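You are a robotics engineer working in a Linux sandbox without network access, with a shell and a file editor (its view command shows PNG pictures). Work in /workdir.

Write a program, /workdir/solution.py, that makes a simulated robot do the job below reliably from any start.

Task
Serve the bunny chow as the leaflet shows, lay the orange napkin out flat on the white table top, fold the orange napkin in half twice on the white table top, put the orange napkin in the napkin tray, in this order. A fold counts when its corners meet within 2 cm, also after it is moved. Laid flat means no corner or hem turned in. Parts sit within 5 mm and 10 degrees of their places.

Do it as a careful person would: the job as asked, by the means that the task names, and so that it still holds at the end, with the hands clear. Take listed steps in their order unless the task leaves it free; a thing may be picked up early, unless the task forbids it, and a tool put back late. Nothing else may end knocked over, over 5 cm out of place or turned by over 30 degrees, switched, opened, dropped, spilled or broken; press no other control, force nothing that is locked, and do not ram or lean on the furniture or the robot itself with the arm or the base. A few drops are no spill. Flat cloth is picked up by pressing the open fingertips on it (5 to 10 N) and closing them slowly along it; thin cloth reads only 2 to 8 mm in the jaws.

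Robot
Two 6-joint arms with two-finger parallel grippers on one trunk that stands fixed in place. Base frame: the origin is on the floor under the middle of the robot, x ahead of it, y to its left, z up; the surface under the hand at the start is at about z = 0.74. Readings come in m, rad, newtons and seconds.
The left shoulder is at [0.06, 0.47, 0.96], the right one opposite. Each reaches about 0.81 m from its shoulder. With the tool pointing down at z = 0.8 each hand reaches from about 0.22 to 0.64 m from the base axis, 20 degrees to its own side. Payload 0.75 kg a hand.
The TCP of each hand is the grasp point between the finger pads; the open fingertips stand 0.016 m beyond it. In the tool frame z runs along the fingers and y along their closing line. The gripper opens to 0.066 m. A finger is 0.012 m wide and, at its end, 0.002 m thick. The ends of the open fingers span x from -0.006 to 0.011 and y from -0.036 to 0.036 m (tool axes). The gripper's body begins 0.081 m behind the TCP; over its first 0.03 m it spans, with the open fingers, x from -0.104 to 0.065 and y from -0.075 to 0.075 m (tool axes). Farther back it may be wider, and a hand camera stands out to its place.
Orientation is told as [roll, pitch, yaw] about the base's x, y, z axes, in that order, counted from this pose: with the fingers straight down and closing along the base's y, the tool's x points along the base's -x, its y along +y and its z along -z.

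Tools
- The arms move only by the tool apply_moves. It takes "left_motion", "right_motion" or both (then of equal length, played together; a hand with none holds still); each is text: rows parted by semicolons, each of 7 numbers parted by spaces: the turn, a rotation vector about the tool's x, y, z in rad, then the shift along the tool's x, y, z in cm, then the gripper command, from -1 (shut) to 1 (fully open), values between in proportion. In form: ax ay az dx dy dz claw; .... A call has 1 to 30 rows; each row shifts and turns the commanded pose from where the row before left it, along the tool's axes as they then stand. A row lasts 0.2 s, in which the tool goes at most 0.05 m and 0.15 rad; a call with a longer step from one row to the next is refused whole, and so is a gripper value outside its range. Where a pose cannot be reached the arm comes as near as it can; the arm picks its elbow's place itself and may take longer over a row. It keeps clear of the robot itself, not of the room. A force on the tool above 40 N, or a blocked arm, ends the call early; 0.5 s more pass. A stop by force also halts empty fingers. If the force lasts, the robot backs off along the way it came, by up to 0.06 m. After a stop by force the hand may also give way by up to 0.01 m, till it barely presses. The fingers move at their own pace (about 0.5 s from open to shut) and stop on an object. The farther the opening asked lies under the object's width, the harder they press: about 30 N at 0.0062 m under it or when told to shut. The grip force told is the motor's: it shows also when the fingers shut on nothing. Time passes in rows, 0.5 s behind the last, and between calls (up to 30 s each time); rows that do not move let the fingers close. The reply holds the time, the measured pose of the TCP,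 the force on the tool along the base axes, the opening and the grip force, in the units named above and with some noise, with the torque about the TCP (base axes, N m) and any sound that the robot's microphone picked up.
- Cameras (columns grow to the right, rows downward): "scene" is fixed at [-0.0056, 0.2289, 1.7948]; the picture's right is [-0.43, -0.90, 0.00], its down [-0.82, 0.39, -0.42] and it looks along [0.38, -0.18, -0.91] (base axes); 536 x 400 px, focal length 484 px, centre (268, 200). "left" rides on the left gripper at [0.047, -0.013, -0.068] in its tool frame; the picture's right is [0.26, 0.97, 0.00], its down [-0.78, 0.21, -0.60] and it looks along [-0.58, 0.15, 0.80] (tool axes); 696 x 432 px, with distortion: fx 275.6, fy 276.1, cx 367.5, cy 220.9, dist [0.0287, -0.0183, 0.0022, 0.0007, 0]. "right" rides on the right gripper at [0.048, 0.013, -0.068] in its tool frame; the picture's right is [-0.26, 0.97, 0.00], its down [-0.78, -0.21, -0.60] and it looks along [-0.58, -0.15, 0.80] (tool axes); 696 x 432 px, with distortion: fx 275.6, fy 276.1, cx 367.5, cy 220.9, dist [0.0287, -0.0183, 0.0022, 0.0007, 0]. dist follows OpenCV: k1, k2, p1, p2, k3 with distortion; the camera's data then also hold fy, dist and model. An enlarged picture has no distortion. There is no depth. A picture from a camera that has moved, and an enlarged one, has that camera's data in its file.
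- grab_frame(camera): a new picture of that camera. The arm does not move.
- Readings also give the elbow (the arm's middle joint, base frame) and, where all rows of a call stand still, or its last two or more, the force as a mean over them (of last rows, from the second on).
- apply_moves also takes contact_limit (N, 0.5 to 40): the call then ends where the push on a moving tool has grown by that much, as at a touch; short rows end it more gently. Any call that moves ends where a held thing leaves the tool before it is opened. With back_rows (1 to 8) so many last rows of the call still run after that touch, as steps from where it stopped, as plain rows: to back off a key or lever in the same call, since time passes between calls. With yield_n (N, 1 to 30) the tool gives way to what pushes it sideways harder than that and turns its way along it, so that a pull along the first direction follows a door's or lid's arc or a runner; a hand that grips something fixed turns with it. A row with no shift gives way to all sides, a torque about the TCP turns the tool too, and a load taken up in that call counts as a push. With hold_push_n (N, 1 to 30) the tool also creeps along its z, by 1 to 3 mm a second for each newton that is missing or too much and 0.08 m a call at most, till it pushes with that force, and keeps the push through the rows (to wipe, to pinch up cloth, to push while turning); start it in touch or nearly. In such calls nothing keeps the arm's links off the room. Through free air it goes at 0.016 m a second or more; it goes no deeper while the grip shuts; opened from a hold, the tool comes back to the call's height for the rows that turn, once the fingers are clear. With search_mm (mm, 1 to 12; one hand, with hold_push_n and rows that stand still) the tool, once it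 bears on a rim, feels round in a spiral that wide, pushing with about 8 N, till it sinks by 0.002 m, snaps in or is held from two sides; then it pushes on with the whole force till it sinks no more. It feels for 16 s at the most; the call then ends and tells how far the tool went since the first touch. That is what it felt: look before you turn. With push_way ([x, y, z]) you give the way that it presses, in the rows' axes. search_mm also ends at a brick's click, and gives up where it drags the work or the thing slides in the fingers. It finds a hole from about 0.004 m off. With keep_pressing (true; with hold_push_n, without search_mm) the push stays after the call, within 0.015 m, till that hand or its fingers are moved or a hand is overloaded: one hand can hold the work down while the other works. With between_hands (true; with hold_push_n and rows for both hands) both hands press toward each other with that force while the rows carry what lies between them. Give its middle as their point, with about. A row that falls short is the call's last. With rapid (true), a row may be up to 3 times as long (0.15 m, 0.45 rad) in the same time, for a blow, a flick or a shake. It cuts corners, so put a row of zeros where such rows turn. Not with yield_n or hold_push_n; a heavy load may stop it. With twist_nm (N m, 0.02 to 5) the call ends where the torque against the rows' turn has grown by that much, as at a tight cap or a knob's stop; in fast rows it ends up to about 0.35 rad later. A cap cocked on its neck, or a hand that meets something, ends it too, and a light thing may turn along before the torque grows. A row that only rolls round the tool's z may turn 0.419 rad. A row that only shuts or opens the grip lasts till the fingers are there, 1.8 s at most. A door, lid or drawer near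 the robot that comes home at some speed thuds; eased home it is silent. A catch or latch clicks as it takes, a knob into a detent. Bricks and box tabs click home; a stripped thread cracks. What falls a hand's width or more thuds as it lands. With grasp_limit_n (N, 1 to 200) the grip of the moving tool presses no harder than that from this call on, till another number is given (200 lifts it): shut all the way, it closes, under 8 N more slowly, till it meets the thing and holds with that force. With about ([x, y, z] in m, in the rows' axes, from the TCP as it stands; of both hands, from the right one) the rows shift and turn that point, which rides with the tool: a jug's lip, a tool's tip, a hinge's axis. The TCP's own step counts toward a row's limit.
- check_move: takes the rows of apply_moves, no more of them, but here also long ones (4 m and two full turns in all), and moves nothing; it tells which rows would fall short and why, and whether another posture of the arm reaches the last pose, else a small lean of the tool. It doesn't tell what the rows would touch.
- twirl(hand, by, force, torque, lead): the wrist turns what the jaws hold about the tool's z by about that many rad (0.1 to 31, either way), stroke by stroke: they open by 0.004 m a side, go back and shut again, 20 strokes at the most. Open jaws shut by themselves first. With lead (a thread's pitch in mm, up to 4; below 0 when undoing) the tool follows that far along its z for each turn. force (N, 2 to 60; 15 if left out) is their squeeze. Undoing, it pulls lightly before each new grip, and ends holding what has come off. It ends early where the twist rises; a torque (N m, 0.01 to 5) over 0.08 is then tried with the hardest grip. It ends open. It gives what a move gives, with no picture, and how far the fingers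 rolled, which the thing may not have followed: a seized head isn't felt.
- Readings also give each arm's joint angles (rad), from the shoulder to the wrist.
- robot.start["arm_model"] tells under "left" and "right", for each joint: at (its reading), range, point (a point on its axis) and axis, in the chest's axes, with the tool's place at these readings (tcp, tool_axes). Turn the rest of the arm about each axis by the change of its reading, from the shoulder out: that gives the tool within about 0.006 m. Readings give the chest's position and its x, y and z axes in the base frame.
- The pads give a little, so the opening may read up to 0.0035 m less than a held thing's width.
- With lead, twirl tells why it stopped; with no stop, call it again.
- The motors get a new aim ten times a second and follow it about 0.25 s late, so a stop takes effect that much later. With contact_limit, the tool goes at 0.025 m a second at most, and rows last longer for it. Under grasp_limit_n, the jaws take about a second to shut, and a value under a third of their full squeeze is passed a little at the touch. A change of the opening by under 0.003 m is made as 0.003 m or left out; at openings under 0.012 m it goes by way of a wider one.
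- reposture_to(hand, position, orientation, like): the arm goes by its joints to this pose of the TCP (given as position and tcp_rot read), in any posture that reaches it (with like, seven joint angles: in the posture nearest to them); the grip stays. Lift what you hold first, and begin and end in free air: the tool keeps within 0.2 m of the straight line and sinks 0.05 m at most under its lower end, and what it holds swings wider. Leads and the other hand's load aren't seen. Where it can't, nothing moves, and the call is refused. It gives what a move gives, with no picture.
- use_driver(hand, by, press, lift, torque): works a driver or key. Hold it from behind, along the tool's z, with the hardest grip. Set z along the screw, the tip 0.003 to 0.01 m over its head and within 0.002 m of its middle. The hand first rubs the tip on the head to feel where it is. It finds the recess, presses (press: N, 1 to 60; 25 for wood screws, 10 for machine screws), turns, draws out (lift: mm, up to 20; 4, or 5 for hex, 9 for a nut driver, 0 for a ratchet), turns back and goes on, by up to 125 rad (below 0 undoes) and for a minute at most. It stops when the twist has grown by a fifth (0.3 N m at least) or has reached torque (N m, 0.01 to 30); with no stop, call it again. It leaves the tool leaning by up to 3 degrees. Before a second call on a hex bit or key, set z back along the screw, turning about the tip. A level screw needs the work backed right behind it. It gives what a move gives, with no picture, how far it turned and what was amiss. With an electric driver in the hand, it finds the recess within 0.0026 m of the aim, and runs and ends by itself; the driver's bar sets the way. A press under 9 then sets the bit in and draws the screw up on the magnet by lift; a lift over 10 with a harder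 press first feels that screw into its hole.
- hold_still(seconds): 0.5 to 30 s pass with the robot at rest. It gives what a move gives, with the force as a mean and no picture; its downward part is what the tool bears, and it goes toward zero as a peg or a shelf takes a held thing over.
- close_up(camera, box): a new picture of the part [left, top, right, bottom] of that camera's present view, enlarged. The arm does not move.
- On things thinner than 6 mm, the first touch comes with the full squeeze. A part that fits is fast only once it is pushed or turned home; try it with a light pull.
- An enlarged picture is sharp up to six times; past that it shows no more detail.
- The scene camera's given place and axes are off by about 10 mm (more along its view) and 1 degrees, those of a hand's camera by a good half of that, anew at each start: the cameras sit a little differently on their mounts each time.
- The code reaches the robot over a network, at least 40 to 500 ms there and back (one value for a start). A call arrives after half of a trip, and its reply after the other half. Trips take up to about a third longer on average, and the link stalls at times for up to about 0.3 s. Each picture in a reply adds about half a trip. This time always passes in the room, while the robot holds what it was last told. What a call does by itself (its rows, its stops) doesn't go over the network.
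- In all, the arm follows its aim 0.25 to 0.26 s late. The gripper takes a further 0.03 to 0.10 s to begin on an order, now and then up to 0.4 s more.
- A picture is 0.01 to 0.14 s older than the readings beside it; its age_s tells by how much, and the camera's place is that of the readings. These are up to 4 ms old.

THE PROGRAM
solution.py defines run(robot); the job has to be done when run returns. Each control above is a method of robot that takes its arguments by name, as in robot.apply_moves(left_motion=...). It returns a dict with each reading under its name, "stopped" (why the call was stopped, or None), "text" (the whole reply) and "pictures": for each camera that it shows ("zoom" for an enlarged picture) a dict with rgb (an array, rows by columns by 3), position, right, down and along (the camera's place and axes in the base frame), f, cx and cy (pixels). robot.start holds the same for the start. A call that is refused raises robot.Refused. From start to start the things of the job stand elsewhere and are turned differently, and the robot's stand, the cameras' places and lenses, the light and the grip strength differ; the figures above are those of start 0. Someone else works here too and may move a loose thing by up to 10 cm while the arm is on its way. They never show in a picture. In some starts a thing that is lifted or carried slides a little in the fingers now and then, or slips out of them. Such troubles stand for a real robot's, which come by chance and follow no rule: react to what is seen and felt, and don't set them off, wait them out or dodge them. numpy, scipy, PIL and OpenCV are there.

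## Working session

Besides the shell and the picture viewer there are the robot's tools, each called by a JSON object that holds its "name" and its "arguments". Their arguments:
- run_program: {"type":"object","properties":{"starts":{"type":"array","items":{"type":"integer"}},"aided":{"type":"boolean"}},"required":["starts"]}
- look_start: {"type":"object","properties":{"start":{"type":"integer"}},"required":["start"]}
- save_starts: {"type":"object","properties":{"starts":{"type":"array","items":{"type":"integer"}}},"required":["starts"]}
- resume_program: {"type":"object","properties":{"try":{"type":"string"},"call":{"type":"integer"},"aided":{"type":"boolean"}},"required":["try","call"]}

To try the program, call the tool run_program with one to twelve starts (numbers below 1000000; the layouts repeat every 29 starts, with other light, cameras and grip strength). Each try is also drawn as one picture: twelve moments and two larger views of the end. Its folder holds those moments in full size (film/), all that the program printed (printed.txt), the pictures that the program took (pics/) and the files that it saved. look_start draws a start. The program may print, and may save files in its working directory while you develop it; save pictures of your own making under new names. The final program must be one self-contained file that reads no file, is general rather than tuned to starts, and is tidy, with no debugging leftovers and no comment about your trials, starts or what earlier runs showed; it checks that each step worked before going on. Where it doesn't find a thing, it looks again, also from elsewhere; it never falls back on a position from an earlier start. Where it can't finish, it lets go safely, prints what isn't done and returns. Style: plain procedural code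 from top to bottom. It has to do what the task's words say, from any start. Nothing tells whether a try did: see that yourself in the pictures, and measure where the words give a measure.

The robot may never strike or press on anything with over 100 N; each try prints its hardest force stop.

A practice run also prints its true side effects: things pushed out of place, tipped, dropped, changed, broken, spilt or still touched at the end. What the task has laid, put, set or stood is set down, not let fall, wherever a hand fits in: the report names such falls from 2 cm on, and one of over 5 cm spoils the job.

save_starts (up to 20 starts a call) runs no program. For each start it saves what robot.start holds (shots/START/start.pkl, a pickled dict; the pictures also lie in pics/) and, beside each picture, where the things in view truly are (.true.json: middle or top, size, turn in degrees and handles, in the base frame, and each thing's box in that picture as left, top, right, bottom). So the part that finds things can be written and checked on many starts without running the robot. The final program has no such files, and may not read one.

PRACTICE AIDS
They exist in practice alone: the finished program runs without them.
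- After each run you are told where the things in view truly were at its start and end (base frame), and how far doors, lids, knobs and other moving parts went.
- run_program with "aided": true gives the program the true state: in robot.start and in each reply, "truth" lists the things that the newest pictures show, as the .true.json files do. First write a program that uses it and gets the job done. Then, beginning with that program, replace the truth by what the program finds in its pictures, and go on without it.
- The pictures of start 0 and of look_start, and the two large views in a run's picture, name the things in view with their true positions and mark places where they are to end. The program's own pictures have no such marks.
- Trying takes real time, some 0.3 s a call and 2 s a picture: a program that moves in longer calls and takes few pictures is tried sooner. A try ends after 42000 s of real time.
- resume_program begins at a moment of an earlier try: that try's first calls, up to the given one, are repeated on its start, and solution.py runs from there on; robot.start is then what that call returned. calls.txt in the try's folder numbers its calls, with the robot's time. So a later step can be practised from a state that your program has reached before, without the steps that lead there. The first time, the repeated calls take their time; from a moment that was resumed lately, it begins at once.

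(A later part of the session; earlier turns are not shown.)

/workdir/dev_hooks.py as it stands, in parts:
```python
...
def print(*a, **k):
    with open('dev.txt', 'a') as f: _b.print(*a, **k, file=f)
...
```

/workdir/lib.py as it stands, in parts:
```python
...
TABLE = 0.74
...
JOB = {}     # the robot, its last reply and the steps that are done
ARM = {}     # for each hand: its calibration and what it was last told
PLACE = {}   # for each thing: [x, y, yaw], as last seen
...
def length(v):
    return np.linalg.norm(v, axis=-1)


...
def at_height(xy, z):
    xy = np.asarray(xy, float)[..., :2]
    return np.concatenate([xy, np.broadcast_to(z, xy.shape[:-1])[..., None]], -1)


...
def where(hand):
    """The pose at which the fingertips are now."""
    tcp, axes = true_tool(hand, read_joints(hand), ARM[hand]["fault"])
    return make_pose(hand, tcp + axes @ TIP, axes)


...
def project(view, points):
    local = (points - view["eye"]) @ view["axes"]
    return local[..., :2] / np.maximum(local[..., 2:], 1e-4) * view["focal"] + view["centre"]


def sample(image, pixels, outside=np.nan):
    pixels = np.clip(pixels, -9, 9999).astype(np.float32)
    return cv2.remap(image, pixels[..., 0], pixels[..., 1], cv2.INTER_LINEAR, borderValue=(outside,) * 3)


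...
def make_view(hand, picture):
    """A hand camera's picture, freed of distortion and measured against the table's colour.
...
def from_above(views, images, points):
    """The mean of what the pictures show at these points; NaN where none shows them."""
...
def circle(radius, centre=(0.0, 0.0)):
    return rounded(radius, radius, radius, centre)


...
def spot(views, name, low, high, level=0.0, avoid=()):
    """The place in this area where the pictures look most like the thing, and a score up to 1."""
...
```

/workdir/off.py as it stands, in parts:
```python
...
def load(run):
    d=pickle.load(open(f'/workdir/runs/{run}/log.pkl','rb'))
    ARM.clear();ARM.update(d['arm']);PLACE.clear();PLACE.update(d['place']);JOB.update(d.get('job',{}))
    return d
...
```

View /workdir/v/a.png

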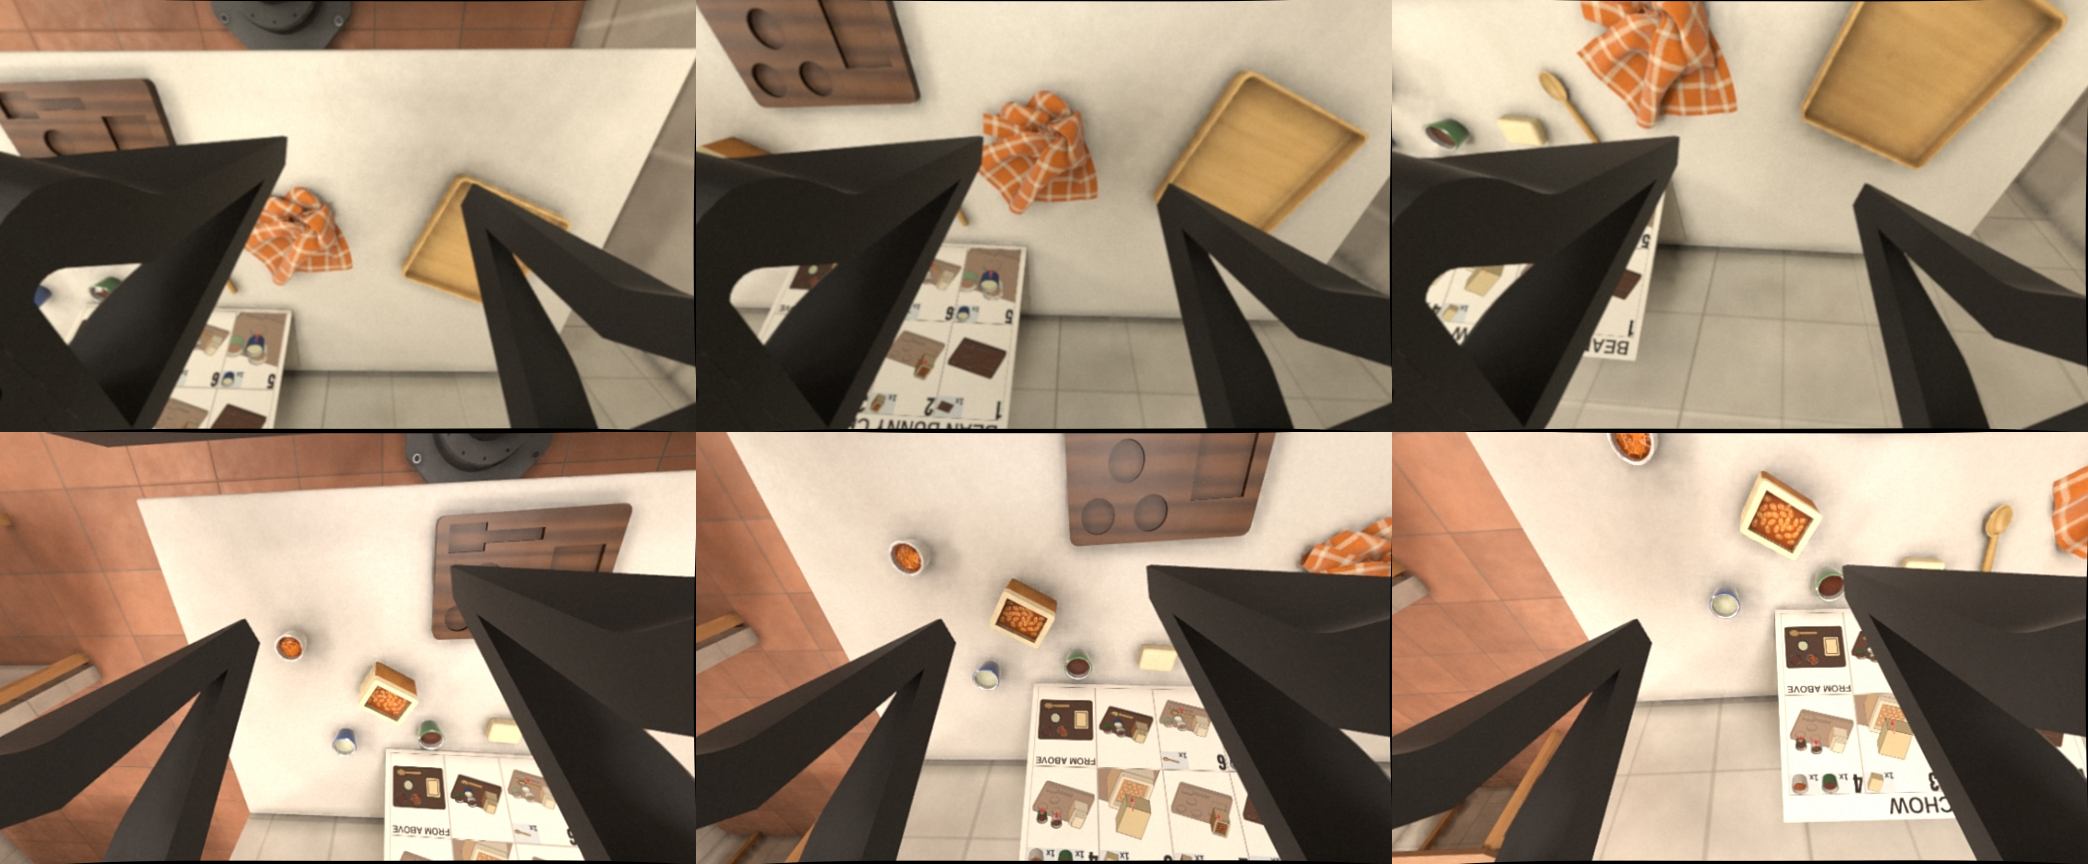

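```bash
cd /workdir; sed -n 1,448p src/p2_sight.py
```

```text
# ---------------------------------------------------------------- pictures

def camera_axes(picture):
    u, _, v = np.linalg.svd(np.array([picture["right"], picture["down"], picture["along"]], float).T)
    return u @ v


def camera_at(hand, tcp, axes, fault):
    """Place and axes of a hand's camera when its tool is here."""
    offset, mounted = ARM[hand]["mount"]
    return tcp + axes @ (offset + fault[9:12]), axes @ spin(fault[12:15]) @ mounted


def project(view, points):
    local = (points - view["eye"]) @ view["axes"]
    return local[..., :2] / np.maximum(local[..., 2:], 1e-4) * view["focal"] + view["centre"]


def sample(image, pixels, outside=np.nan):
    pixels = np.clip(pixels, -9, 9999).astype(np.float32)
    return cv2.remap(image, pixels[..., 0], pixels[..., 1], cv2.INTER_LINEAR, borderValue=(outside,) * 3)


def finger_points(opening, sign, back):
    """The four corners of a finger's cross-section, so far behind its end (tool frame)."""
    inner, outer = opening / 2 + 0.092 * back, opening / 2 + 0.0017 + 0.407 * back
    near, far, z = 0.0085 + 0.204 * back, -0.0014 - 0.352 * back, TIP[2] - back
    return np.array([[near, sign * outer, z], [near, sign * inner, z], [far, sign * inner, z], [far, sign * outer, z]])


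def place_view(view):
    """Work out where a picture was taken from, and which part of it the fingers leave free."""
    hand, fault = view["hand"], ARM[view["hand"]]["fault"]
    tcp, axes = true_tool(hand, view["joints"], fault)
    view["eye"], view["axes"] = camera_at(hand, tcp, axes, fault)
    view["tool"] = (tcp + axes @ TIP, axes)
    free = view["inside"].copy()
    for sign in (-1, 1):
        wedge = np.vstack([finger_points(view["gap"], sign, back) for back in (0.0, 0.07)])
        root = np.vstack([finger_points(view["gap"], sign, back) for back in (0.033, 0.07)])
        root = np.vstack([root, finger_points(view["gap"] + 0.03, sign, 0.047), finger_points(view["gap"] + 0.05, sign, 0.06)])
        for points in (wedge, root):
            outline = cv2.convexHull(np.clip(project(view, tcp + points @ axes.T), -3000, 3000).astype(np.int32))
            cv2.fillConvexPoly(free, outline, 0)
    view["free"] = cv2.erode(free, np.ones((7, 7), np.uint8)) > 0
    return view


def table_colour(rgb, cast):
    """The colour of the white table in this picture; cast is its hue, if that is known."""
    pixels = cv2.blur(rgb, (5, 5))[::4, ::4].reshape(-1, 3) + 1.0
    if cast is not None:
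        grey = np.ptp(np.log(pixels / cast), axis=1) < 0.07
        grey &= pixels[:, 1] > 0.5 * cast[1]
        if grey.mean() < 0.1:
            return cast
        pixels = pixels[grey]
    colour = np.median(pixels[pixels[:, 2] >= np.percentile(pixels[:, 2], 75)], 0)
    return colour if cast is None else cast / cast[1] * colour[1]


def make_view(hand, picture):
    """A hand camera's picture, freed of distortion and measured against the table's colour.
    'tone' holds brightness, redness and yellowness as differences, 'hue' as log ratios."""
    focal = np.array([picture["f"], picture.get("fy", picture["f"])], float)
    centre = np.array([picture["cx"], picture["cy"]], float)
    matrix = np.array([[focal[0], 0, centre[0]], [0, focal[1], centre[1]], [0, 0, 1]])
    dist = np.array(picture.get("dist", np.zeros(5)), float)
    rgb = cv2.undistort(picture["rgb"], matrix, dist)
    inside = (cv2.undistort(np.full(rgb.shape[:2], 255, np.uint8), matrix, dist) == 255).astype(np.uint8)
    white = table_colour(rgb, ARM[hand]["white"])
    level = (cv2.GaussianBlur(rgb.astype(np.float32), (0, 0), 0.7) / white).astype(np.float32)
    mix = np.array([[0, 1, 0], [1, -1, 0], [0, 1, -1]], np.float32)
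    offset, mounted = ARM[hand]["mount"]
    axes = camera_axes(picture) @ mounted.T
    return place_view(dict(hand=hand, rgb=rgb, inside=inside, focal=focal, centre=centre, gap=gap(hand), white=white,
                           tone=cv2.transform(level, mix), hue=cv2.transform(np.log(level + 0.045), mix),
                           joints=inverse(hand, picture["position"] - axes @ offset, axes)))


def look(hand):
    """A picture taken once the hand has come to rest."""
    tcp, axes = read_tool(hand, JOB["reply"])
    last = tcp + axes @ ARM[hand]["mount"][0]
    for _ in range(4):
        picture = JOB["robot"].grab_frame(camera=hand)["pictures"][hand]
        moved, last = length(last - picture["position"]), np.array(picture["position"])
        if moved < 0.0007:
            break
    return make_view(hand, picture)


def shown(view, points):
    """The share of these points that lie in the free part of the picture."""
    return float(sample(view["free"].astype(np.float32), project(view, points)[None], 0.0).mean())


def between(value, low, high, soft):
    return np.clip(np.minimum(value - low, high - value) / soft + 0.5, 0, 1)


def likeness(view, stuff):
    """From 0 to 1: how much each pixel looks like this stuff; NaN where the fingers are."""
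    light, red, yellow = np.moveaxis(view["hue"], -1, 0)
    if stuff == "table":
        like = between(np.hypot(red, yellow), -1, 0.055, 0.04) * between(light, -0.9, 9, 0.3)
    elif stuff == "dark wood":
        like = between(red, 0.07, 0.36, 0.06) * between(yellow - red, -0.25, 0.03, 0.06) * between(light, -9, -0.35, 0.2)
    elif stuff == "pale wood":
        like = between(red, 0.09, 0.29, 0.05) * between(yellow - red, 0.07, 0.33, 0.06) * between(light, -1.1, 9, 0.2)
    elif stuff == "bread":
        glaring = view["rgb"][..., 0] > 246
        like = between(red, np.where(glaring, -9, 0.012), 0.1, 0.025) * between(yellow, 0.075, 0.25, 0.04) * between(light, -0.7, 9, 0.2)
    elif stuff == "orange":
        like = between(red, 0.28, 9, 0.1) * between(yellow, 0.3, 9, 0.1) * between(light, -1.3, 9, 0.2)
    elif stuff == "cloth":
        near = cv2.dilate(((red > 0.33) & (yellow > 0.2) & (light > -1.9)).astype(np.uint8), np.ones((15, 15), np.uint8))
        like = near * between(red, 0.12, 9, 0.1) * between(yellow, 0.06, 9, 0.04)
    elif stuff == "cloth on wood":
        like = cv2.morphologyEx(between(red, 0.39, 9, 0.08), cv2.MORPH_CLOSE, np.ones((17, 17), np.uint8))
    elif stuff == "chutney":
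        like = between(red, 0.15, 9, 0.1) * between(red - yellow, 0.1, 9, 0.1) * between(light, -9, -0.9, 0.3)
    else:
        like = between(red, -0.09, -0.008, 0.016) * between(yellow, 0.04, 0.2, 0.03) * between(light, -0.7, 9, 0.2)
    return np.where(view["free"], like, np.nan).astype(np.float32)


def grid(low, high, step):
    """Points of a level grid: rows run along x, columns along y."""
    return np.stack(np.meshgrid(*(np.arange(a, b, step) for a, b in zip(low, high)), indexing="ij"), -1)


def from_above(views, images, points):
    """The mean of what the pictures show at these points; NaN where none shows them."""
    total = weight = 0.0
    for view, image in zip(views, images):
        seen = sample(image, project(view, points))
        steep = (unit(view["eye"] - points)[..., 2] ** 4) * ~np.isnan(seen) * ~behind_leaflet(view["eye"], points)
        total, weight = total + np.nan_to_num(seen) * steep, weight + steep
    return np.where(weight > 0.02, total / np.maximum(weight, 1e-9), np.nan).astype(np.float32)


# ---------------------------------------------------------------- the things' shapes

def rounded(half_x, half_y, radius, centre=(0.0, 0.0)):
    """A rectangle with round corners, anticlockwise; a circle where all three sizes agree."""
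    angles = (np.arange(4)[:, None] + np.linspace(0, 1, 11)) * np.pi / 2
    corners = np.array([[1, 1], [-1, 1], [-1, -1], [1, -1]]) * [half_x - radius, half_y - radius]
    points = (corners[:, None] + radius * way(angles)).reshape(-1, 2) + centre
    return points[length(points - np.roll(points, 1, 0)) > 1e-6]


def circle(radius, centre=(0.0, 0.0)):
    return rounded(radius, radius, radius, centre)


def edge_points(loop, contrast, step):
    """Rows of [point, direction, contrast] along a closed anticlockwise loop in space.
    The contrast weighs how brightness, redness and yellowness differ inside from outside; NaN is any way."""
    ends = np.vstack([loop, loop[:1]])
    run = np.r_[0, np.cumsum(length(np.diff(ends, axis=0)))]
    along = np.arange(step / 2, run[-1], step)
    piece = np.searchsorted(run, along) - 1
    direction = unit(ends[piece + 1] - ends[piece])
    points = ends[piece] + direction * (along - run[piece])[:, None]
    return np.c_[points, direction, np.tile(contrast, (len(along), 1))]


def as_seen(eye, points, z=0.0):
    """Where these points appear on the level z."""
    return eye[:2] + (points[:, :2] - eye[:2]) * ((eye[2] - z) / np.maximum(eye[2] - points[:, 2:3], 1e-3))


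def silhouette(eye, *rings):
    """The outline of the convex body spanned by these (loop, height) rings."""
    points = np.vstack([at_height(loop, z) for loop, z in rings])
    return points[cv2.convexHull(as_seen(eye, points).astype(np.float32), returnPoints=False)[:, 0]]


def depth_in(loop, points):
    """How far these level points lie inside a loop; below 0 outside."""
    loop = (np.asarray(loop)[:, :2] * 1000).astype(np.float32)
    return np.array([cv2.pointPolygonTest(loop, (1000.0 * x, 1000.0 * y), True) for x, y in points]) / 1000


BOARD_TOP = 0.016
SPOON_SLOT = np.array([(-0.0177, -0.063), (0.0515, -0.063), (0.0515, -0.0726), (0.097, -0.0726),
                       (0.097, -0.0394), (0.0515, -0.0394), (0.0515, -0.049), (-0.0177, -0.049)])
# The leaflet's steps in their order: each part's place on the board and the height of its underside.
SEATS = {"loaf": (-0.064, 0.0, 0.009), "plug": (-0.064, 0.0, 0.06), "chutney": (0.076, 0.05, 0.009),
         "carrot": (0.012, 0.05, 0.009), "raita": (0.044, -0.004, 0.009), "spoon": (0.0397, -0.056, 0.009)}
DISHES = ("chutney", "carrot", "raita")
# Half length, half width, corner radius and height.
SIZE = {"board": (0.112, 0.083, 0.01, BOARD_TOP), "tray": (0.1025, 0.1025, 0.012, 0.028),
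        "loaf": (0.029, 0.038, 0.004, 0.06), "plug": (0.02, 0.028, 0.005, 0.024),
        "spoon": (0.0555, 0.015, 0.012, 0.012), "heap": (0.07, 0.07, 0.07, 0.06),
        **{dish: (0.0222, 0.0222, 0.0222, 0.032) for dish in DISHES}}
FOOTPRINT = {name: rounded(*size[:3]) for name, size in SIZE.items()}
PERIOD = {"board": np.pi, "tray": np.pi / 2, "loaf": np.pi, "plug": np.pi, "spoon": 2 * np.pi}
CAVITY = rounded(0.022, 0.03, 0.0001)
HANDLE = np.array([(-0.0555, -1.0), (-0.02, -1.0), (0.018, -0.8), (0.018, 0.8), (-0.02, 1.0), (-0.0555, 1.0)])
BOWL = circle(1.0) * [0.0205, 0.015]
# Convex bodies, each as (loop, height) rings.
BODIES = {"board": [[(FOOTPRINT["board"], 0.0), (FOOTPRINT["board"], BOARD_TOP)]],
          "tray": [[(FOOTPRINT["tray"] * 0.976, 0.001), (FOOTPRINT["tray"], 0.026)]],
          "loaf": [[(FOOTPRINT["loaf"], 0.0), (FOOTPRINT["loaf"], 0.06)]],
          "plug": [[(rounded(0.02 - inset, 0.028 - inset, 0.005 - inset), z)
                    for inset, z in ((0.002, 0.001), (0.0, 0.005), (0.0, 0.019), (0.002, 0.023))]],
          "spoon": [[(HANDLE * [1, 0.0058 * np.sin(a)], 0.006 - 0.0058 * np.cos(a)) for a in np.arange(1, 6) * np.pi / 6],
                    [(BOWL * 0.75 + [0.035, 0], 0.001), (BOWL + [0.035, 0], 0.009)]],
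          **{dish: [[(circle(0.019), 0.0), (FOOTPRINT[dish], 0.031)]] for dish in DISHES}}
ANY_WAY = (np.nan,) * 3
FILLING = {"chutney": (-2.5, 3, 0), "carrot": (-1, 5, 0), "raita": (2, -4, 6)}


def edges_of(name, eye, bread=ANY_WAY):
    """The edges of a thing that show from this eye, in the thing's frame (origin under its middle)."""
    outlines = [silhouette(eye, *rings) for rings in BODIES[name]]
    if name == "board":
        hollows = [rounded(0.0302, 0.0392, 0.0001, SEATS["loaf"][:2]), SPOON_SLOT] + [circle(0.0202, SEATS[d][:2]) for d in DISHES]
        return np.vstack([edge_points(outlines[0], (-4, 0, 0), 0.004)]
                         + [edge_points(at_height(loop, BOARD_TOP), (-10, 0, 0), 0.004) for loop in hollows])
    if name == "tray":
        return edge_points(outlines[0], (0, 0, 7), 0.005)
    if name == "loaf":
        return np.vstack([edge_points(outlines[0], bread, 0.003), edge_points(at_height(CAVITY, 0.06), (-3, 2, 0), 0.002)])
    if name == "plug":
        return edge_points(outlines[0], bread, 0.002)
    if name == "spoon":
        rows = [edge_points(loop, (0, 2, 6), 0.002) for loop in outlines]
        return np.vstack([mine[depth_in(as_seen(eye, theirs), as_seen(eye, mine)) < -0.001] for mine, theirs in zip(rows, outlines[::-1])])
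    mouth = at_height(circle(0.0194), 0.0315)
    filling = edge_points(at_height(circle(0.0184), 0.023), FILLING[name], 0.002)
    rim = at_height(circle(0.0225), 0.0315) if name == "carrot" else at_height(circle(0.021), 0.0325)
    return np.vstack([filling[depth_in(as_seen(eye, mouth), as_seen(eye, filling)) > 0.001],
                      edge_points(mouth, (-5, 0, 0), 0.002), edge_points(rim, (4, 0, 0), 0.002)])


# ---------------------------------------------------------------- fitting shapes to pictures

def find_edges(view, tone, points, directions, contrasts, reach):
    """Search across each expected edge.  Gives the pixel found, the edge's normal and its strength."""
    pixels = project(view, points)
    along = unit(project(view, points + 0.001 * directions) - pixels)
    normal = np.c_[-along[:, 1], along[:, 0]]
    steps = np.arange(-reach - 1.5, reach + 1.6, 0.5)
    probes = pixels[:, None] + normal[:, None] * steps[:, None]
    profile = sum(sample(tone, probes + side * along[:, None]) for side in (-1.2, 0.0, 1.2)) / 3
    drop, steps = profile[:, :-4] - profile[:, 4:], steps[2:-2]
    drop = np.where(np.isnan(contrasts[:, :1]), length(drop * [3, 5, 7]), (drop * contrasts[:, None]).sum(-1))
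    visible = ~np.isnan(drop[:, len(steps) // 2])
    drop = np.nan_to_num(drop)
    peak = (drop[:, 1:-1] >= drop[:, :-2]) & (drop[:, 1:-1] >= drop[:, 2:])
    best = (peak * np.sqrt(np.clip(drop[:, 1:-1], 0, 2)) * (1 - 0.5 * (steps[1:-1] / reach) ** 2)).argmax(1) + 1
    before, top, after = (drop[np.arange(len(best)), best + k] for k in (-1, 0, 1))
    offset = steps[best] + np.clip(0.25 * (before - after) / np.minimum(before - 2 * top + after, -1e-6), -0.5, 0.5)
    strength = np.where((top > 0.25) & (top >= before) & (top >= after), np.minimum(top, 1.0), 0.0)
    return pixels + normal * offset[:, None], normal, strength * visible, visible


def fit_shape(view, shape, origin, axes, spread, reaches=(8, 4, 2, 2), free=None):
    """Shift and turn a shape (a function of the eye, giving edge rows) onto a picture.
    The spread says how far it may go along and about its own axes.  Gives its origin and axes,
    the share of its visible edges that were met, their number, and the fit's information."""
    tone = np.where((view["free"] if free is None else free)[..., None], view["tone"], np.nan).astype(np.float32)
    prior, moved = np.diag(1 / np.square(spread)), np.zeros(6)
    for reach in reaches:
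        edges = shape(axes.T @ (view["eye"] - origin))
        found, normal, strength, visible = find_edges(view, tone, origin + edges[:, :3] @ axes.T,
                                                    edges[:, 3:6] @ axes.T, edges[:, 6:], reach)
        for _ in range(4):
            points = origin + edges[:, :3] @ axes.T
            local = (points - view["eye"]) @ view["axes"]
            depth = np.maximum(local[:, 2:], 0.01)
            pull = normal * view["focal"] / depth
            pull = np.c_[pull, -(pull * local[:, :2] / depth).sum(1)] @ view["axes"].T @ axes
            jacobian = np.c_[pull, np.cross(edges[:, :3], pull)]
            miss = ((found - project(view, points)) * normal).sum(1) * visible
            scale = max(0.5, reach / 4)
            weight = strength / (1 + (miss / scale) ** 2) / scale ** 2 / 4
            information = jacobian.T @ (jacobian * weight[:, None])
            step = np.linalg.solve(information + prior, jacobian.T @ (weight * miss) - prior @ moved)
            origin, axes, moved = origin + axes @ step[:3], axes @ spin(step[3:]), moved + step
    met = int(((strength > 0) & (np.abs(miss) < 1.0)).sum())
    return dict(origin=origin, axes=axes, share=met / max(visible.sum(), 1), met=met, information=information)


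def fit_thing(view, name, origin, axes, spread, **options):
    bread = (0, 0, 10) if origin[2] < TABLE + 0.005 else (8, 0, 0) if origin[2] > TABLE + 0.04 else ANY_WAY
    return fit_shape(view, lambda eye: edges_of(name, eye, bread), origin, axes, spread, **options)


def lying_at(place):
    return at_height(place, TABLE), turn(2, place[2])


def laid(loop, place):
    """A loop, given in a thing's frame, on the table's plan."""
    return place[:2] + np.asarray(loop) @ turn(2, place[2])[:2, :2].T


def outline(name):
    return at_height(laid(FOOTPRINT[name], PLACE[name]), TABLE)


def place_of(fit):
    return np.r_[fit["origin"][:2], heading(fit["axes"][:, 0])]


# For each thing, its patch of colour: stuff, height, loops, the stuff around it (or any other) and that margin's width.
PATCH = {"board": ("dark wood", BOARD_TOP, [FOOTPRINT["board"]], "table", 0.025),
         "tray": ("pale wood", 0.02, [FOOTPRINT["tray"]], "table", 0.025),
         "loaf": ("orange", 0.058, [CAVITY * 0.95], "bread", 0.007),
         "plug": ("bread", 0.018, [FOOTPRINT["plug"]], None, 0.016),
         "spoon": ("pale wood", 0.007, [HANDLE * [1, 0.0055], BOWL + [0.035, 0]], None, 0.01),
         "chutney": ("chutney", 0.027, [circle(0.017)], None, 0.014),
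         "carrot": ("orange", 0.027, [circle(0.017)], None, 0.014),
         "raita": ("raita", 0.027, [circle(0.017)], None, 0.014)}


def spot(views, name, low, high, level=0.0, avoid=()):
    """The place in this area where the pictures look most like the thing, and a score up to 1."""
    stuff, z, loops, around, width = PATCH[name]
    step = 0.004 if name in ("board", "tray") else 0.002
    half = int((length(FOOTPRINT[name]).max() + width) / step) + 1
    points = at_height(grid(np.asarray(low) - half * step, np.asarray(high) + half * step, step), TABLE + level + z)
    inner = from_above(views, [likeness(view, stuff) for view in views], points)
    outer = from_above(views, [likeness(view, around) for view in views], points) if around else 1 - inner
    inner, outer = np.nan_to_num(inner, nan=0.3), np.nan_to_num(outer, nan=0.5)
    middles = points[half:-half, half:-half]
    allowed = np.all([distance_to(thing, middles)[0] > 0.008 for thing in avoid], axis=0)
    best = (np.r_[np.add(low, high) / 2, 0.0], 0.0)
    for yaw in np.arange(0, PERIOD.get(name, 0.1), 0.1):
        mask = np.zeros((2 * half + 1,) * 2, np.uint8)
        for loop in loops:
            cv2.fillConvexPoly(mask, np.round((laid(loop, np.r_[0, 0, yaw])[:, ::-1] / step + half) * 16).astype(np.int32), 1, shift=4)
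        away = cv2.distanceTransform(1 - mask, cv2.DIST_L2, 3) * step
        score = allowed * 1.0
        for image, kernel in ((inner, mask), (outer, (away > step) & (away < width))):
            score = score * cv2.matchTemplate(image, (kernel / kernel.sum()).astype(np.float32), cv2.TM_CCORR)
        if score.max() > best[1]:
            best = (np.r_[middles[np.unravel_index(score.argmax(), score.shape)][:2], yaw], float(score.max()))
    return best


def without(view, bodies):
    """The free part of a picture, less these (name, origin, axes) bodies."""
    free = view["free"].astype(np.uint8)
    for name, origin, axes in bodies:
        for rings in BODIES[name]:
            points = origin + np.vstack([at_height(loop, z) for loop, z in rings]) @ axes.T
            outline = cv2.convexHull(np.clip(project(view, points), -3000, 3000).astype(np.int32))
            cv2.fillConvexPoly(free, outline, 0)
            cv2.polylines(free, [outline], True, 0, 9)
    return free > 0


def body_of(name):
    origin, axes = lying_at(PLACE[name])
    return name, origin + [0, 0, LEVEL.get(name, 0.0)], axes


def measure(view, name, reach, held=(), tilt=0.008):
    """Find a thing within this reach of its last place and fit its edges.  Gives the fit, if it is sound."""
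    places, level = [PLACE[name]], LEVEL.get(name, 0.0)
    if reach:
        others = [thing for thing in PLACE if thing in PATCH and thing != name and name != "board" and not (level and thing in ("board", "loaf"))]
        guess, score = spot([view], name, PLACE[name][:2] - reach, PLACE[name][:2] + reach, level, others)
        guess[2] = PLACE[name][2] + wrap(guess[2] - PLACE[name][2], PERIOD.get(name, 1e-9))
        places += [guess] * (score > 0.2)
    on_top = [body_of(part) for part in on_board() if name == "board" or (name, part) == ("loaf", "plug")]
    free = without(view, [*held, *on_top])
    spread = [0.01, 0.01, 0.002 + tilt / 30, tilt, tilt, 0.1 if name in PERIOD else 0.001]
    fit = max((fit_thing(view, name, at_height(place, TABLE + level), turn(2, place[2]), spread, reaches=(14, 8, 4, 2, 2), free=free)
               for place in places), key=lambda fit: fit["met"])
    if fit["share"] < 0.5 or fit["met"] * fit["share"] < (30 if name in ("board", "tray") else 18):
        return None
    settle(name, place_of(fit))
    return fit


def on_board():
    return [part for part in LEVEL if LEVEL[part] > 0]


def settle(name, place):
    """Note a thing's place; the parts on the board go with the board."""
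    place = np.r_[place[:2], PLACE[name][2] + wrap(place[2] - PLACE[name][2])]
    if name == "board":
        for part in on_board():
            PLACE[part] = np.r_[laid(own_frame(PLACE[name], PLACE[part]), place), PLACE[part][2] + place[2] - PLACE[name][2]]
    PLACE[name] = place


def own_frame(place, points):
    return (points[..., :2] - place[:2]) @ turn(2, place[2])[:2, :2]


def distance_to(name, points):
    """How far these points lie beside a thing, and how far above it."""
    half_x, half_y, radius, height = SIZE[name]
    beyond = np.abs(own_frame(PLACE[name], points)) - [half_x - radius, half_y - radius]
    beside = length(np.maximum(beyond, 0)) + np.minimum(beyond.max(-1), 0) - radius
    return beside, points[..., 2] - TABLE - LEVEL.get(name, 0.0) - height


# The leaflet leans back from its lower edge, whose middle and direction are its place.
LEAFLET_HALF, LEAFLET_HEIGHT, LEAFLET_SLOPE = 0.21, 0.265, 0.45


def before_leaflet(points):
    return LEAFLET_SLOPE * (points[..., 2] - TABLE) - own_frame(PLACE["leaflet"], points)[..., 0]


def behind_leaflet(eye, points):
    if "leaflet" not in PLACE:
        return np.zeros(points.shape[:-1], bool)
    ahead, beyond = before_leaflet(eye), np.minimum(before_leaflet(points), 0)
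    crossing = eye + (points - eye) * (ahead / (ahead - beyond + 1e-9))[..., None]
    return (beyond < 0) & (np.abs(own_frame(PLACE["leaflet"], crossing)[..., 1]) < LEAFLET_HALF + 0.015)


def find_leaflet(views):
    """Its lower edge shows as the nearest thin dark line of its length on the table."""
    step, best = 0.0015, (0.0, None)
    points = at_height(grid((0.42, -0.7), (0.85, 0.6), step), TABLE + 0.002)
    valleys = []
    for view in views:
        light = cv2.GaussianBlur(sample(np.where(view["free"], view["hue"][..., 0], np.nan), project(view, points)), (5, 3), 0)
        beside = np.minimum(light[:-6], light[6:])
        valleys.append((beside - light[3:-3]) * (beside > -0.6))
    valleys, points = np.array(valleys), points[3:-3]
    seen = (~np.isnan(valleys)).sum(0)
    line_like = np.nan_to_num(np.clip(valleys / 0.08, -0.3, 1)).sum(0) / np.maximum(seen, 1)
    line_like = ndimage.maximum_filter1d(line_like, 3, axis=0).astype(np.float32)
    span = int(2 * LEAFLET_HALF / step)
    for yaw in np.arange(-0.3, 0.3, 0.008):
        shear = np.array([[1, 0, 0], [-np.tan(yaw), 1, np.tan(yaw) * points.shape[1] / 2]])
        straight = cv2.warpAffine(line_like, shear, line_like.shape[::-1], flags=cv2.WARP_INVERSE_MAP | cv2.INTER_LINEAR)
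        score = cv2.blur(straight, (span, 1), borderType=cv2.BORDER_CONSTANT)
        score = score - 0.5 * (cv2.blur(straight, (span + 80, 1), borderType=cv2.BORDER_CONSTANT) * (span + 80) - score * span) / 80
        row, column = np.unravel_index(score.argmax(), score.shape)
        if score.max() > best[0]:
            x, y = points[row, column, :2]
            best = (float(score.max()), np.array([x - np.tan(yaw) * (column - points.shape[1] / 2) * step - 0.003, y, yaw]))
    return best[1], best[0]
```

```bash
cd /workdir; cat > t48.py <<'P'
import pickle,sys,glob
from lib import *
np.set_printoptions(precision=3,suppress=True,linewidth=160)
for r in sorted(glob.glob('runs/152_start*')):
    d=pickle.load(open(r+'/log.pkl','rb'));e=d['log'][19]
    PLACE.clear();PLACE.update({k:e['place'][k] for k in ('board','tray','leaflet') if k in e['place']});ARM.update(e['arm']);vs=[]
    for l in d['log'][:6]:
        JOB['reply']=l['reply'];vs.append(make_view(l['hand'],l['picture']))
    T=dict(e['truth']);T.update(d['log'][5]['truth']);t=[t for k,t in T.items() if 'raita' in k and 'centre' in t][0]
    p,s=spot(vs,'raita',(0.15,-.75),(.75,.4),avoid=['board','tray'])
    pts=at_height(p[:2]+circle(.007),TABLE+.024)[None]
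    print(r[-2:],'%.2f'%s,round(length(p[:2]-t['centre'][:2])*1e3),[np.nanmean(from_above(vs,[np.where(v['free'],v['hue'][...,k],np.nan).astype(np.float32) for v in vs],pts)).round(3) for k in range(3)],vs[1]['white'].round(),vs[0]['white'].round())
    del d
P
python3 t48.py; grep -n -E "spoon|LOST|CAUGHT" runs/152_start44/dev.txt | cut -c1-200 | head -24; ls runs/152_start44/pics | tail -3
```

```text
42 0.98 1 [np.float32(-0.044), np.float32(-0.04), np.float32(0.098)] [200. 198. 180.] [212. 194. 167.]
43 0.53 281 [np.float32(0.072), np.float32(-0.024), np.float32(0.125)] [265. 249. 224.] [254. 236. 205.]
44 0.96 9 [np.float32(0.017), np.float32(-0.037), np.float32(0.085)] [237. 220. 199.] [240. 219. 196.]
45 0.94 2 [np.float32(-0.102), np.float32(-0.03), np.float32(0.098)] [233. 214. 194.] [236. 224. 198.]
46 0.95 10 [np.float32(-0.124), np.float32(-0.033), np.float32(0.099)] [200. 192. 172.] [198. 194. 177.]
47 0.84 4 [np.float32(-0.103), np.float32(-0.037), np.float32(0.085)] [182. 184. 173.] [186. 185. 172.]
48 0.98 6 [np.float32(-0.115), np.float32(-0.034), np.float32(0.108)] [211. 199. 168.] [226. 208. 174.]
49 0.98 3 [np.float32(-0.098), np.float32(-0.038), np.float32(0.097)] [211. 210. 193.] [237. 238. 217.]
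50 0.96 9 [np.float32(-0.1), np.float32(-0.03), np.float32(0.105)] [230. 223. 213.] [189. 173. 152.]
51 0.96 12 [np.float32(-0.165), np.float32(-0.038), np.float32(0.114)] [193. 183. 164.] [213. 210. 191.]
52 0.91 11 [np.float32(-0.171), np.float32(-0.031), np.float32(0.114)] [190. 181. 167.] [196. 190. 169.]
53 0.96 6 [np.float32(-0.104), np.float32(-0.025), np.float32(0.098)] [263. 252. 231.] [244. 224. 197.]
51:   grip spoon right [-0.04  0.    0.    0.   -0.    0.    0.01] 0.0109 17.1 [0.1 1.5 0.2]
52:   held spoon 53 0.88 [ 0.2 -0.1 -3. ] [-0.  -1.3  0.1]
55:   held spoon 54 0.9 [ 0.3  0.2 -0.4] [-0.   0.3 -0.1]
60:   TRUE spoon [ 3.3 -0.3] yaw 0 tilt 0 [0.749, 0.761]
62:   grip spoon right [-0.04  0.    0.   -0.15 -0.    0.    0.01] 0.0 7.8 [1.3 2.4 3.5]
63:   grip spoon right [-0.04  0.    0.   -0.15 -0.    0.    0.01] 0.0096 17.4 [ 0.4 -1.  -0.1]
65:   LOST spoon [ 0.2265 -0.1336  0.7753 -0.1634 -0.027  -1.5974]
66:   grip spoon right [-0.04  0.    0.   -0.15 -0.    0.    0.01] 0.0 1.0 [0.7 0.2 1.3]
67:   grip spoon right [-0.04  0.    0.   -0.15 -0.    0.    0.01] 0.0 2.1 [0.1 0.6 1.1]
68:   grip spoon right [-0.04  0.    0.   -0.15 -0.    0.    0.01] 0.0 1.0 [0.2 2.1 1.5]
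70:   grip spoon right [-0.04  0.    0.   -0.15 -0.    0.    0.01] 0.0 22.3 [-0.2  0.3  1.7]
71:   grip spoon right [-0.04  0.    0.   -0.15 -0.    0.    0.01] 0.0 0.1 [-0.3  0.8  1.5]
72:   grip spoon right [-0.04  0.    0.   -0.15 -0.    0.    0.01] 0.0 0.3 [0.5 0.4 1.4]
74:   grip spoon right [-0.04  0.    0.   -0.3  -0.    0.    0.01] 0.0 1.3 [1.7 0.3 0.4]
75:   grip spoon right [-0.04  0.    0.   -0.3  -0.    0.    0.01] 0.0 4.5 [1.  0.2 0.6]
76:   grip spoon right [-0.04  0.    0.   -0.3  -0.    0.    0.01] 0.0 0.9 [1.5 0.1 0.2]
77:Not done: spoon, napkin laid flat, first fold, second fold, napkin in the tray, board back in its place
420_right.png
421_right.json
421_right.png
```

```bash
cd /workdir; sed -n 51,80p runs/152_start44/dev.txt | cut -c1-200; cat > t49.py <<'P'
import pickle,sys,glob
from lib import *
np.set_printoptions(precision=4,suppress=True,linewidth=160)
d=pickle.load(open('runs/152_start44/log.pkl','rb'))
L=[l for l in d['log'] if l['tag']=='spoon'];ims=[]
for l in L:
    t=[t for k,t in l['truth'].items() if 'spoon' in k and 'centre' in t][0]
    print(l['call'],l['place'].get('spoon'),l['level'].get('spoon'),t['centre'],t['yaw'],t['tilt'],t['foot_top_z'])
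cv2.imwrite('v/a.png',np.hstack([L[i]['picture']['rgb'][...,::-1] for i in (4,9,-1)]))
del d
d=pickle.load(open('runs/152_start43/log.pkl','rb'));ARM.update(d['arm'])
for l in d['log'][1:6:2]:
    JOB['reply']=l['reply'];v=make_view(l['hand'],l['picture']);u=project(v,at_height([.634,-.372]+circle(.007),TABLE+.024))[None]
    print(sample(v['hue'],u).mean((0,1)),sample(v['rgb'].astype(np.float32),u).mean((0,1)),v['white'])
P
python3 t49.py
```

```text
   grip spoon right [-0.04  0.    0.    0.   -0.    0.    0.01] 0.0109 17.1 [0.1 1.5 0.2]
   held spoon 53 0.88 [ 0.2 -0.1 -3. ] [-0.  -1.3  0.1]
   aim [-0.4 -0.2 -2.1 -0.  22.4 -1.8] None
   EST-TRUE held [7.7 2.1 0.9] base [8.7 2. ] yaw -91
   held spoon 54 0.9 [ 0.3  0.2 -0.4] [-0.   0.3 -0.1]
   aim [-0.3 -0.3 -0.5 -0.5 -5.8 -0.1] (186, 0.96)
   EST-TRUE held [8.  2.3 1.2] base [9.2 1.6] yaw -91
   pressed [-1.5 -2.2 -1.5] 3.6   end [-2.2 -0.9 -1.6] 5.0
   seen [ 4.6 -1.2] yaw -0.3 high -0.1 tilt 1.5 share 0.99 0.0
   TRUE spoon [ 3.3 -0.3] yaw 0 tilt 0 [0.749, 0.761]
   [269] stop: row 1 (right hand): the held thing left the tool; the comma []
   grip spoon right [-0.04  0.    0.   -0.15 -0.    0.    0.01] 0.0 7.8 [1.3 2.4 3.5]
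   grip spoon right [-0.04  0.    0.   -0.15 -0.    0.    0.01] 0.0096 17.4 [ 0.4 -1.  -0.1]
   [282] stop: row 3 (right hand): the held thing left the tool; the comma []
   LOST spoon [ 0.2265 -0.1336  0.7753 -0.1634 -0.027  -1.5974]
   grip spoon right [-0.04  0.    0.   -0.15 -0.    0.    0.01] 0.0 1.0 [0.7 0.2 1.3]
   grip spoon right [-0.04  0.    0.   -0.15 -0.    0.    0.01] 0.0 2.1 [0.1 0.6 1.1]
   grip spoon right [-0.04  0.    0.   -0.15 -0.    0.    0.01] 0.0 1.0 [0.2 2.1 1.5]
   [327] stop: row 1 (right hand): the held thing left the tool; the comma []
   grip spoon right [-0.04  0.    0.   -0.15 -0.    0.    0.01] 0.0 22.3 [-0.2  0.3  1.7]
   grip spoon right [-0.04  0.    0.   -0.15 -0.    0.    0.01] 0.0 0.1 [-0.3  0.8  1.5]
   grip spoon right [-0.04  0.    0.   -0.15 -0.    0.    0.01] 0.0 0.3 [0.5 0.4 1.4]
   [361] stop: row 1 (right hand): the held thing left the tool; the comma []
   grip spoon right [-0.04  0.    0.   -0.3  -0.    0.    0.01] 0.0 1.3 [1.7 0.3 0.4]
   grip spoon right [-0.04  0.    0.   -0.3  -0.    0.    0.01] 0.0 4.5 [1.  0.2 0.6]
   grip spoon right [-0.04  0.    0.   -0.3  -0.    0.    0.01] 0.0 0.9 [1.5 0.1 0.2]
Not done: spoon, napkin laid flat, first fold, second fold, napkin in the tray, board back in its place
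END ['loaf', 'plug', 'chutney', 'carrot', 'raita'] 528.0
   TRUE loaf [1.9 0.8] yaw 0 tilt 0 [0.749, 0.809]
   TRUE plug [ 4.  -0.1] yaw 0 tilt 0 [0.8, 0.824]
227 [ 0.494 -0.122  6.1  ] None [0.485, -0.126, 0.746] -9.0 0 [0.74, 0.752]
237 [ 0.4937 -0.1251  6.1315] None [0.221, -0.17, 0.806] -91.0 11 [0.795, 0.816]
239 [ 0.4937 -0.1251  6.1315] None [0.337, -0.013, 0.91] -3.0 11 [0.893, 0.926]
242 [ 0.4937 -0.1251  6.1315] None [0.221, -0.168, 0.803] -91.0 11 [0.793, 0.812]
260 [ 0.2294 -0.165   4.6928] 0.009 [0.221, -0.169, 0.755] -91.0 0 [0.749, 0.761]
263 [ 0.2289 -0.1674  4.6931] 0.009 [0.221, -0.169, 0.755] -91.0 0 [0.749, 0.761]
275 [ 0.2288 -0.1677  4.693 ] 0.009 [0.22, -0.168, 0.755] -91.0 0 [0.749, 0.761]
286 [ 0.2265 -0.1336  4.6889] None [0.22, -0.169, 0.755] -91.0 0 [0.749, 0.761]
289 [ 0.2291 -0.167   4.7018] 0.016 [0.22, -0.169, 0.755] -91.0 0 [0.749, 0.761]
300 [ 0.2284 -0.1668  4.6889] 0.016 [0.22, -0.168, 0.755] -91.0 0 [0.749, 0.761]
311 [ 0.2282 -0.1671  4.6908] 0.016 [0.218, -0.168, 0.755] -91.0 0 [0.749, 0.761]
322 [ 0.2272 -0.1662  4.6854] 0.016 [0.218, -0.168, 0.755] -91.0 0 [0.749, 0.761]
334 [ 0.2267 -0.166   4.6902] 0.016 [0.217, -0.167, 0.755] -91.0 0 [0.749, 0.761]
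345 [ 0.2253 -0.1658  4.6893] 0.016 [0.216, -0.167, 0.755] -91.0 0 [0.749, 0.761]
356 [ 0.2247 -0.1654  4.6867] 0.016 [0.215, -0.167, 0.755] -92.0 0 [0.749, 0.761]
368 [ 0.2229 -0.1664  4.6905] 0.016 [0.214, -0.167, 0.755] -91.0 0 [0.749, 0.761]
379 [ 0.2213 -0.1663  4.6907] 0.016 [0.212, -0.167, 0.755] -91.0 0 [0.749, 0.761]
[-0.0226 -0.016   0.079 ] [243.459 233.018 192.37 ] [264.5625 249.     224.1   ]
[-0.0695 -0.0059  0.089 ] [221.7088 209.9887 171.9802] [250.75 236.   212.4 ]
[-0.0587 -0.0062  0.095 ] [232.2451 220.1139 179.256 ] [259.25 244.   219.6 ]
```

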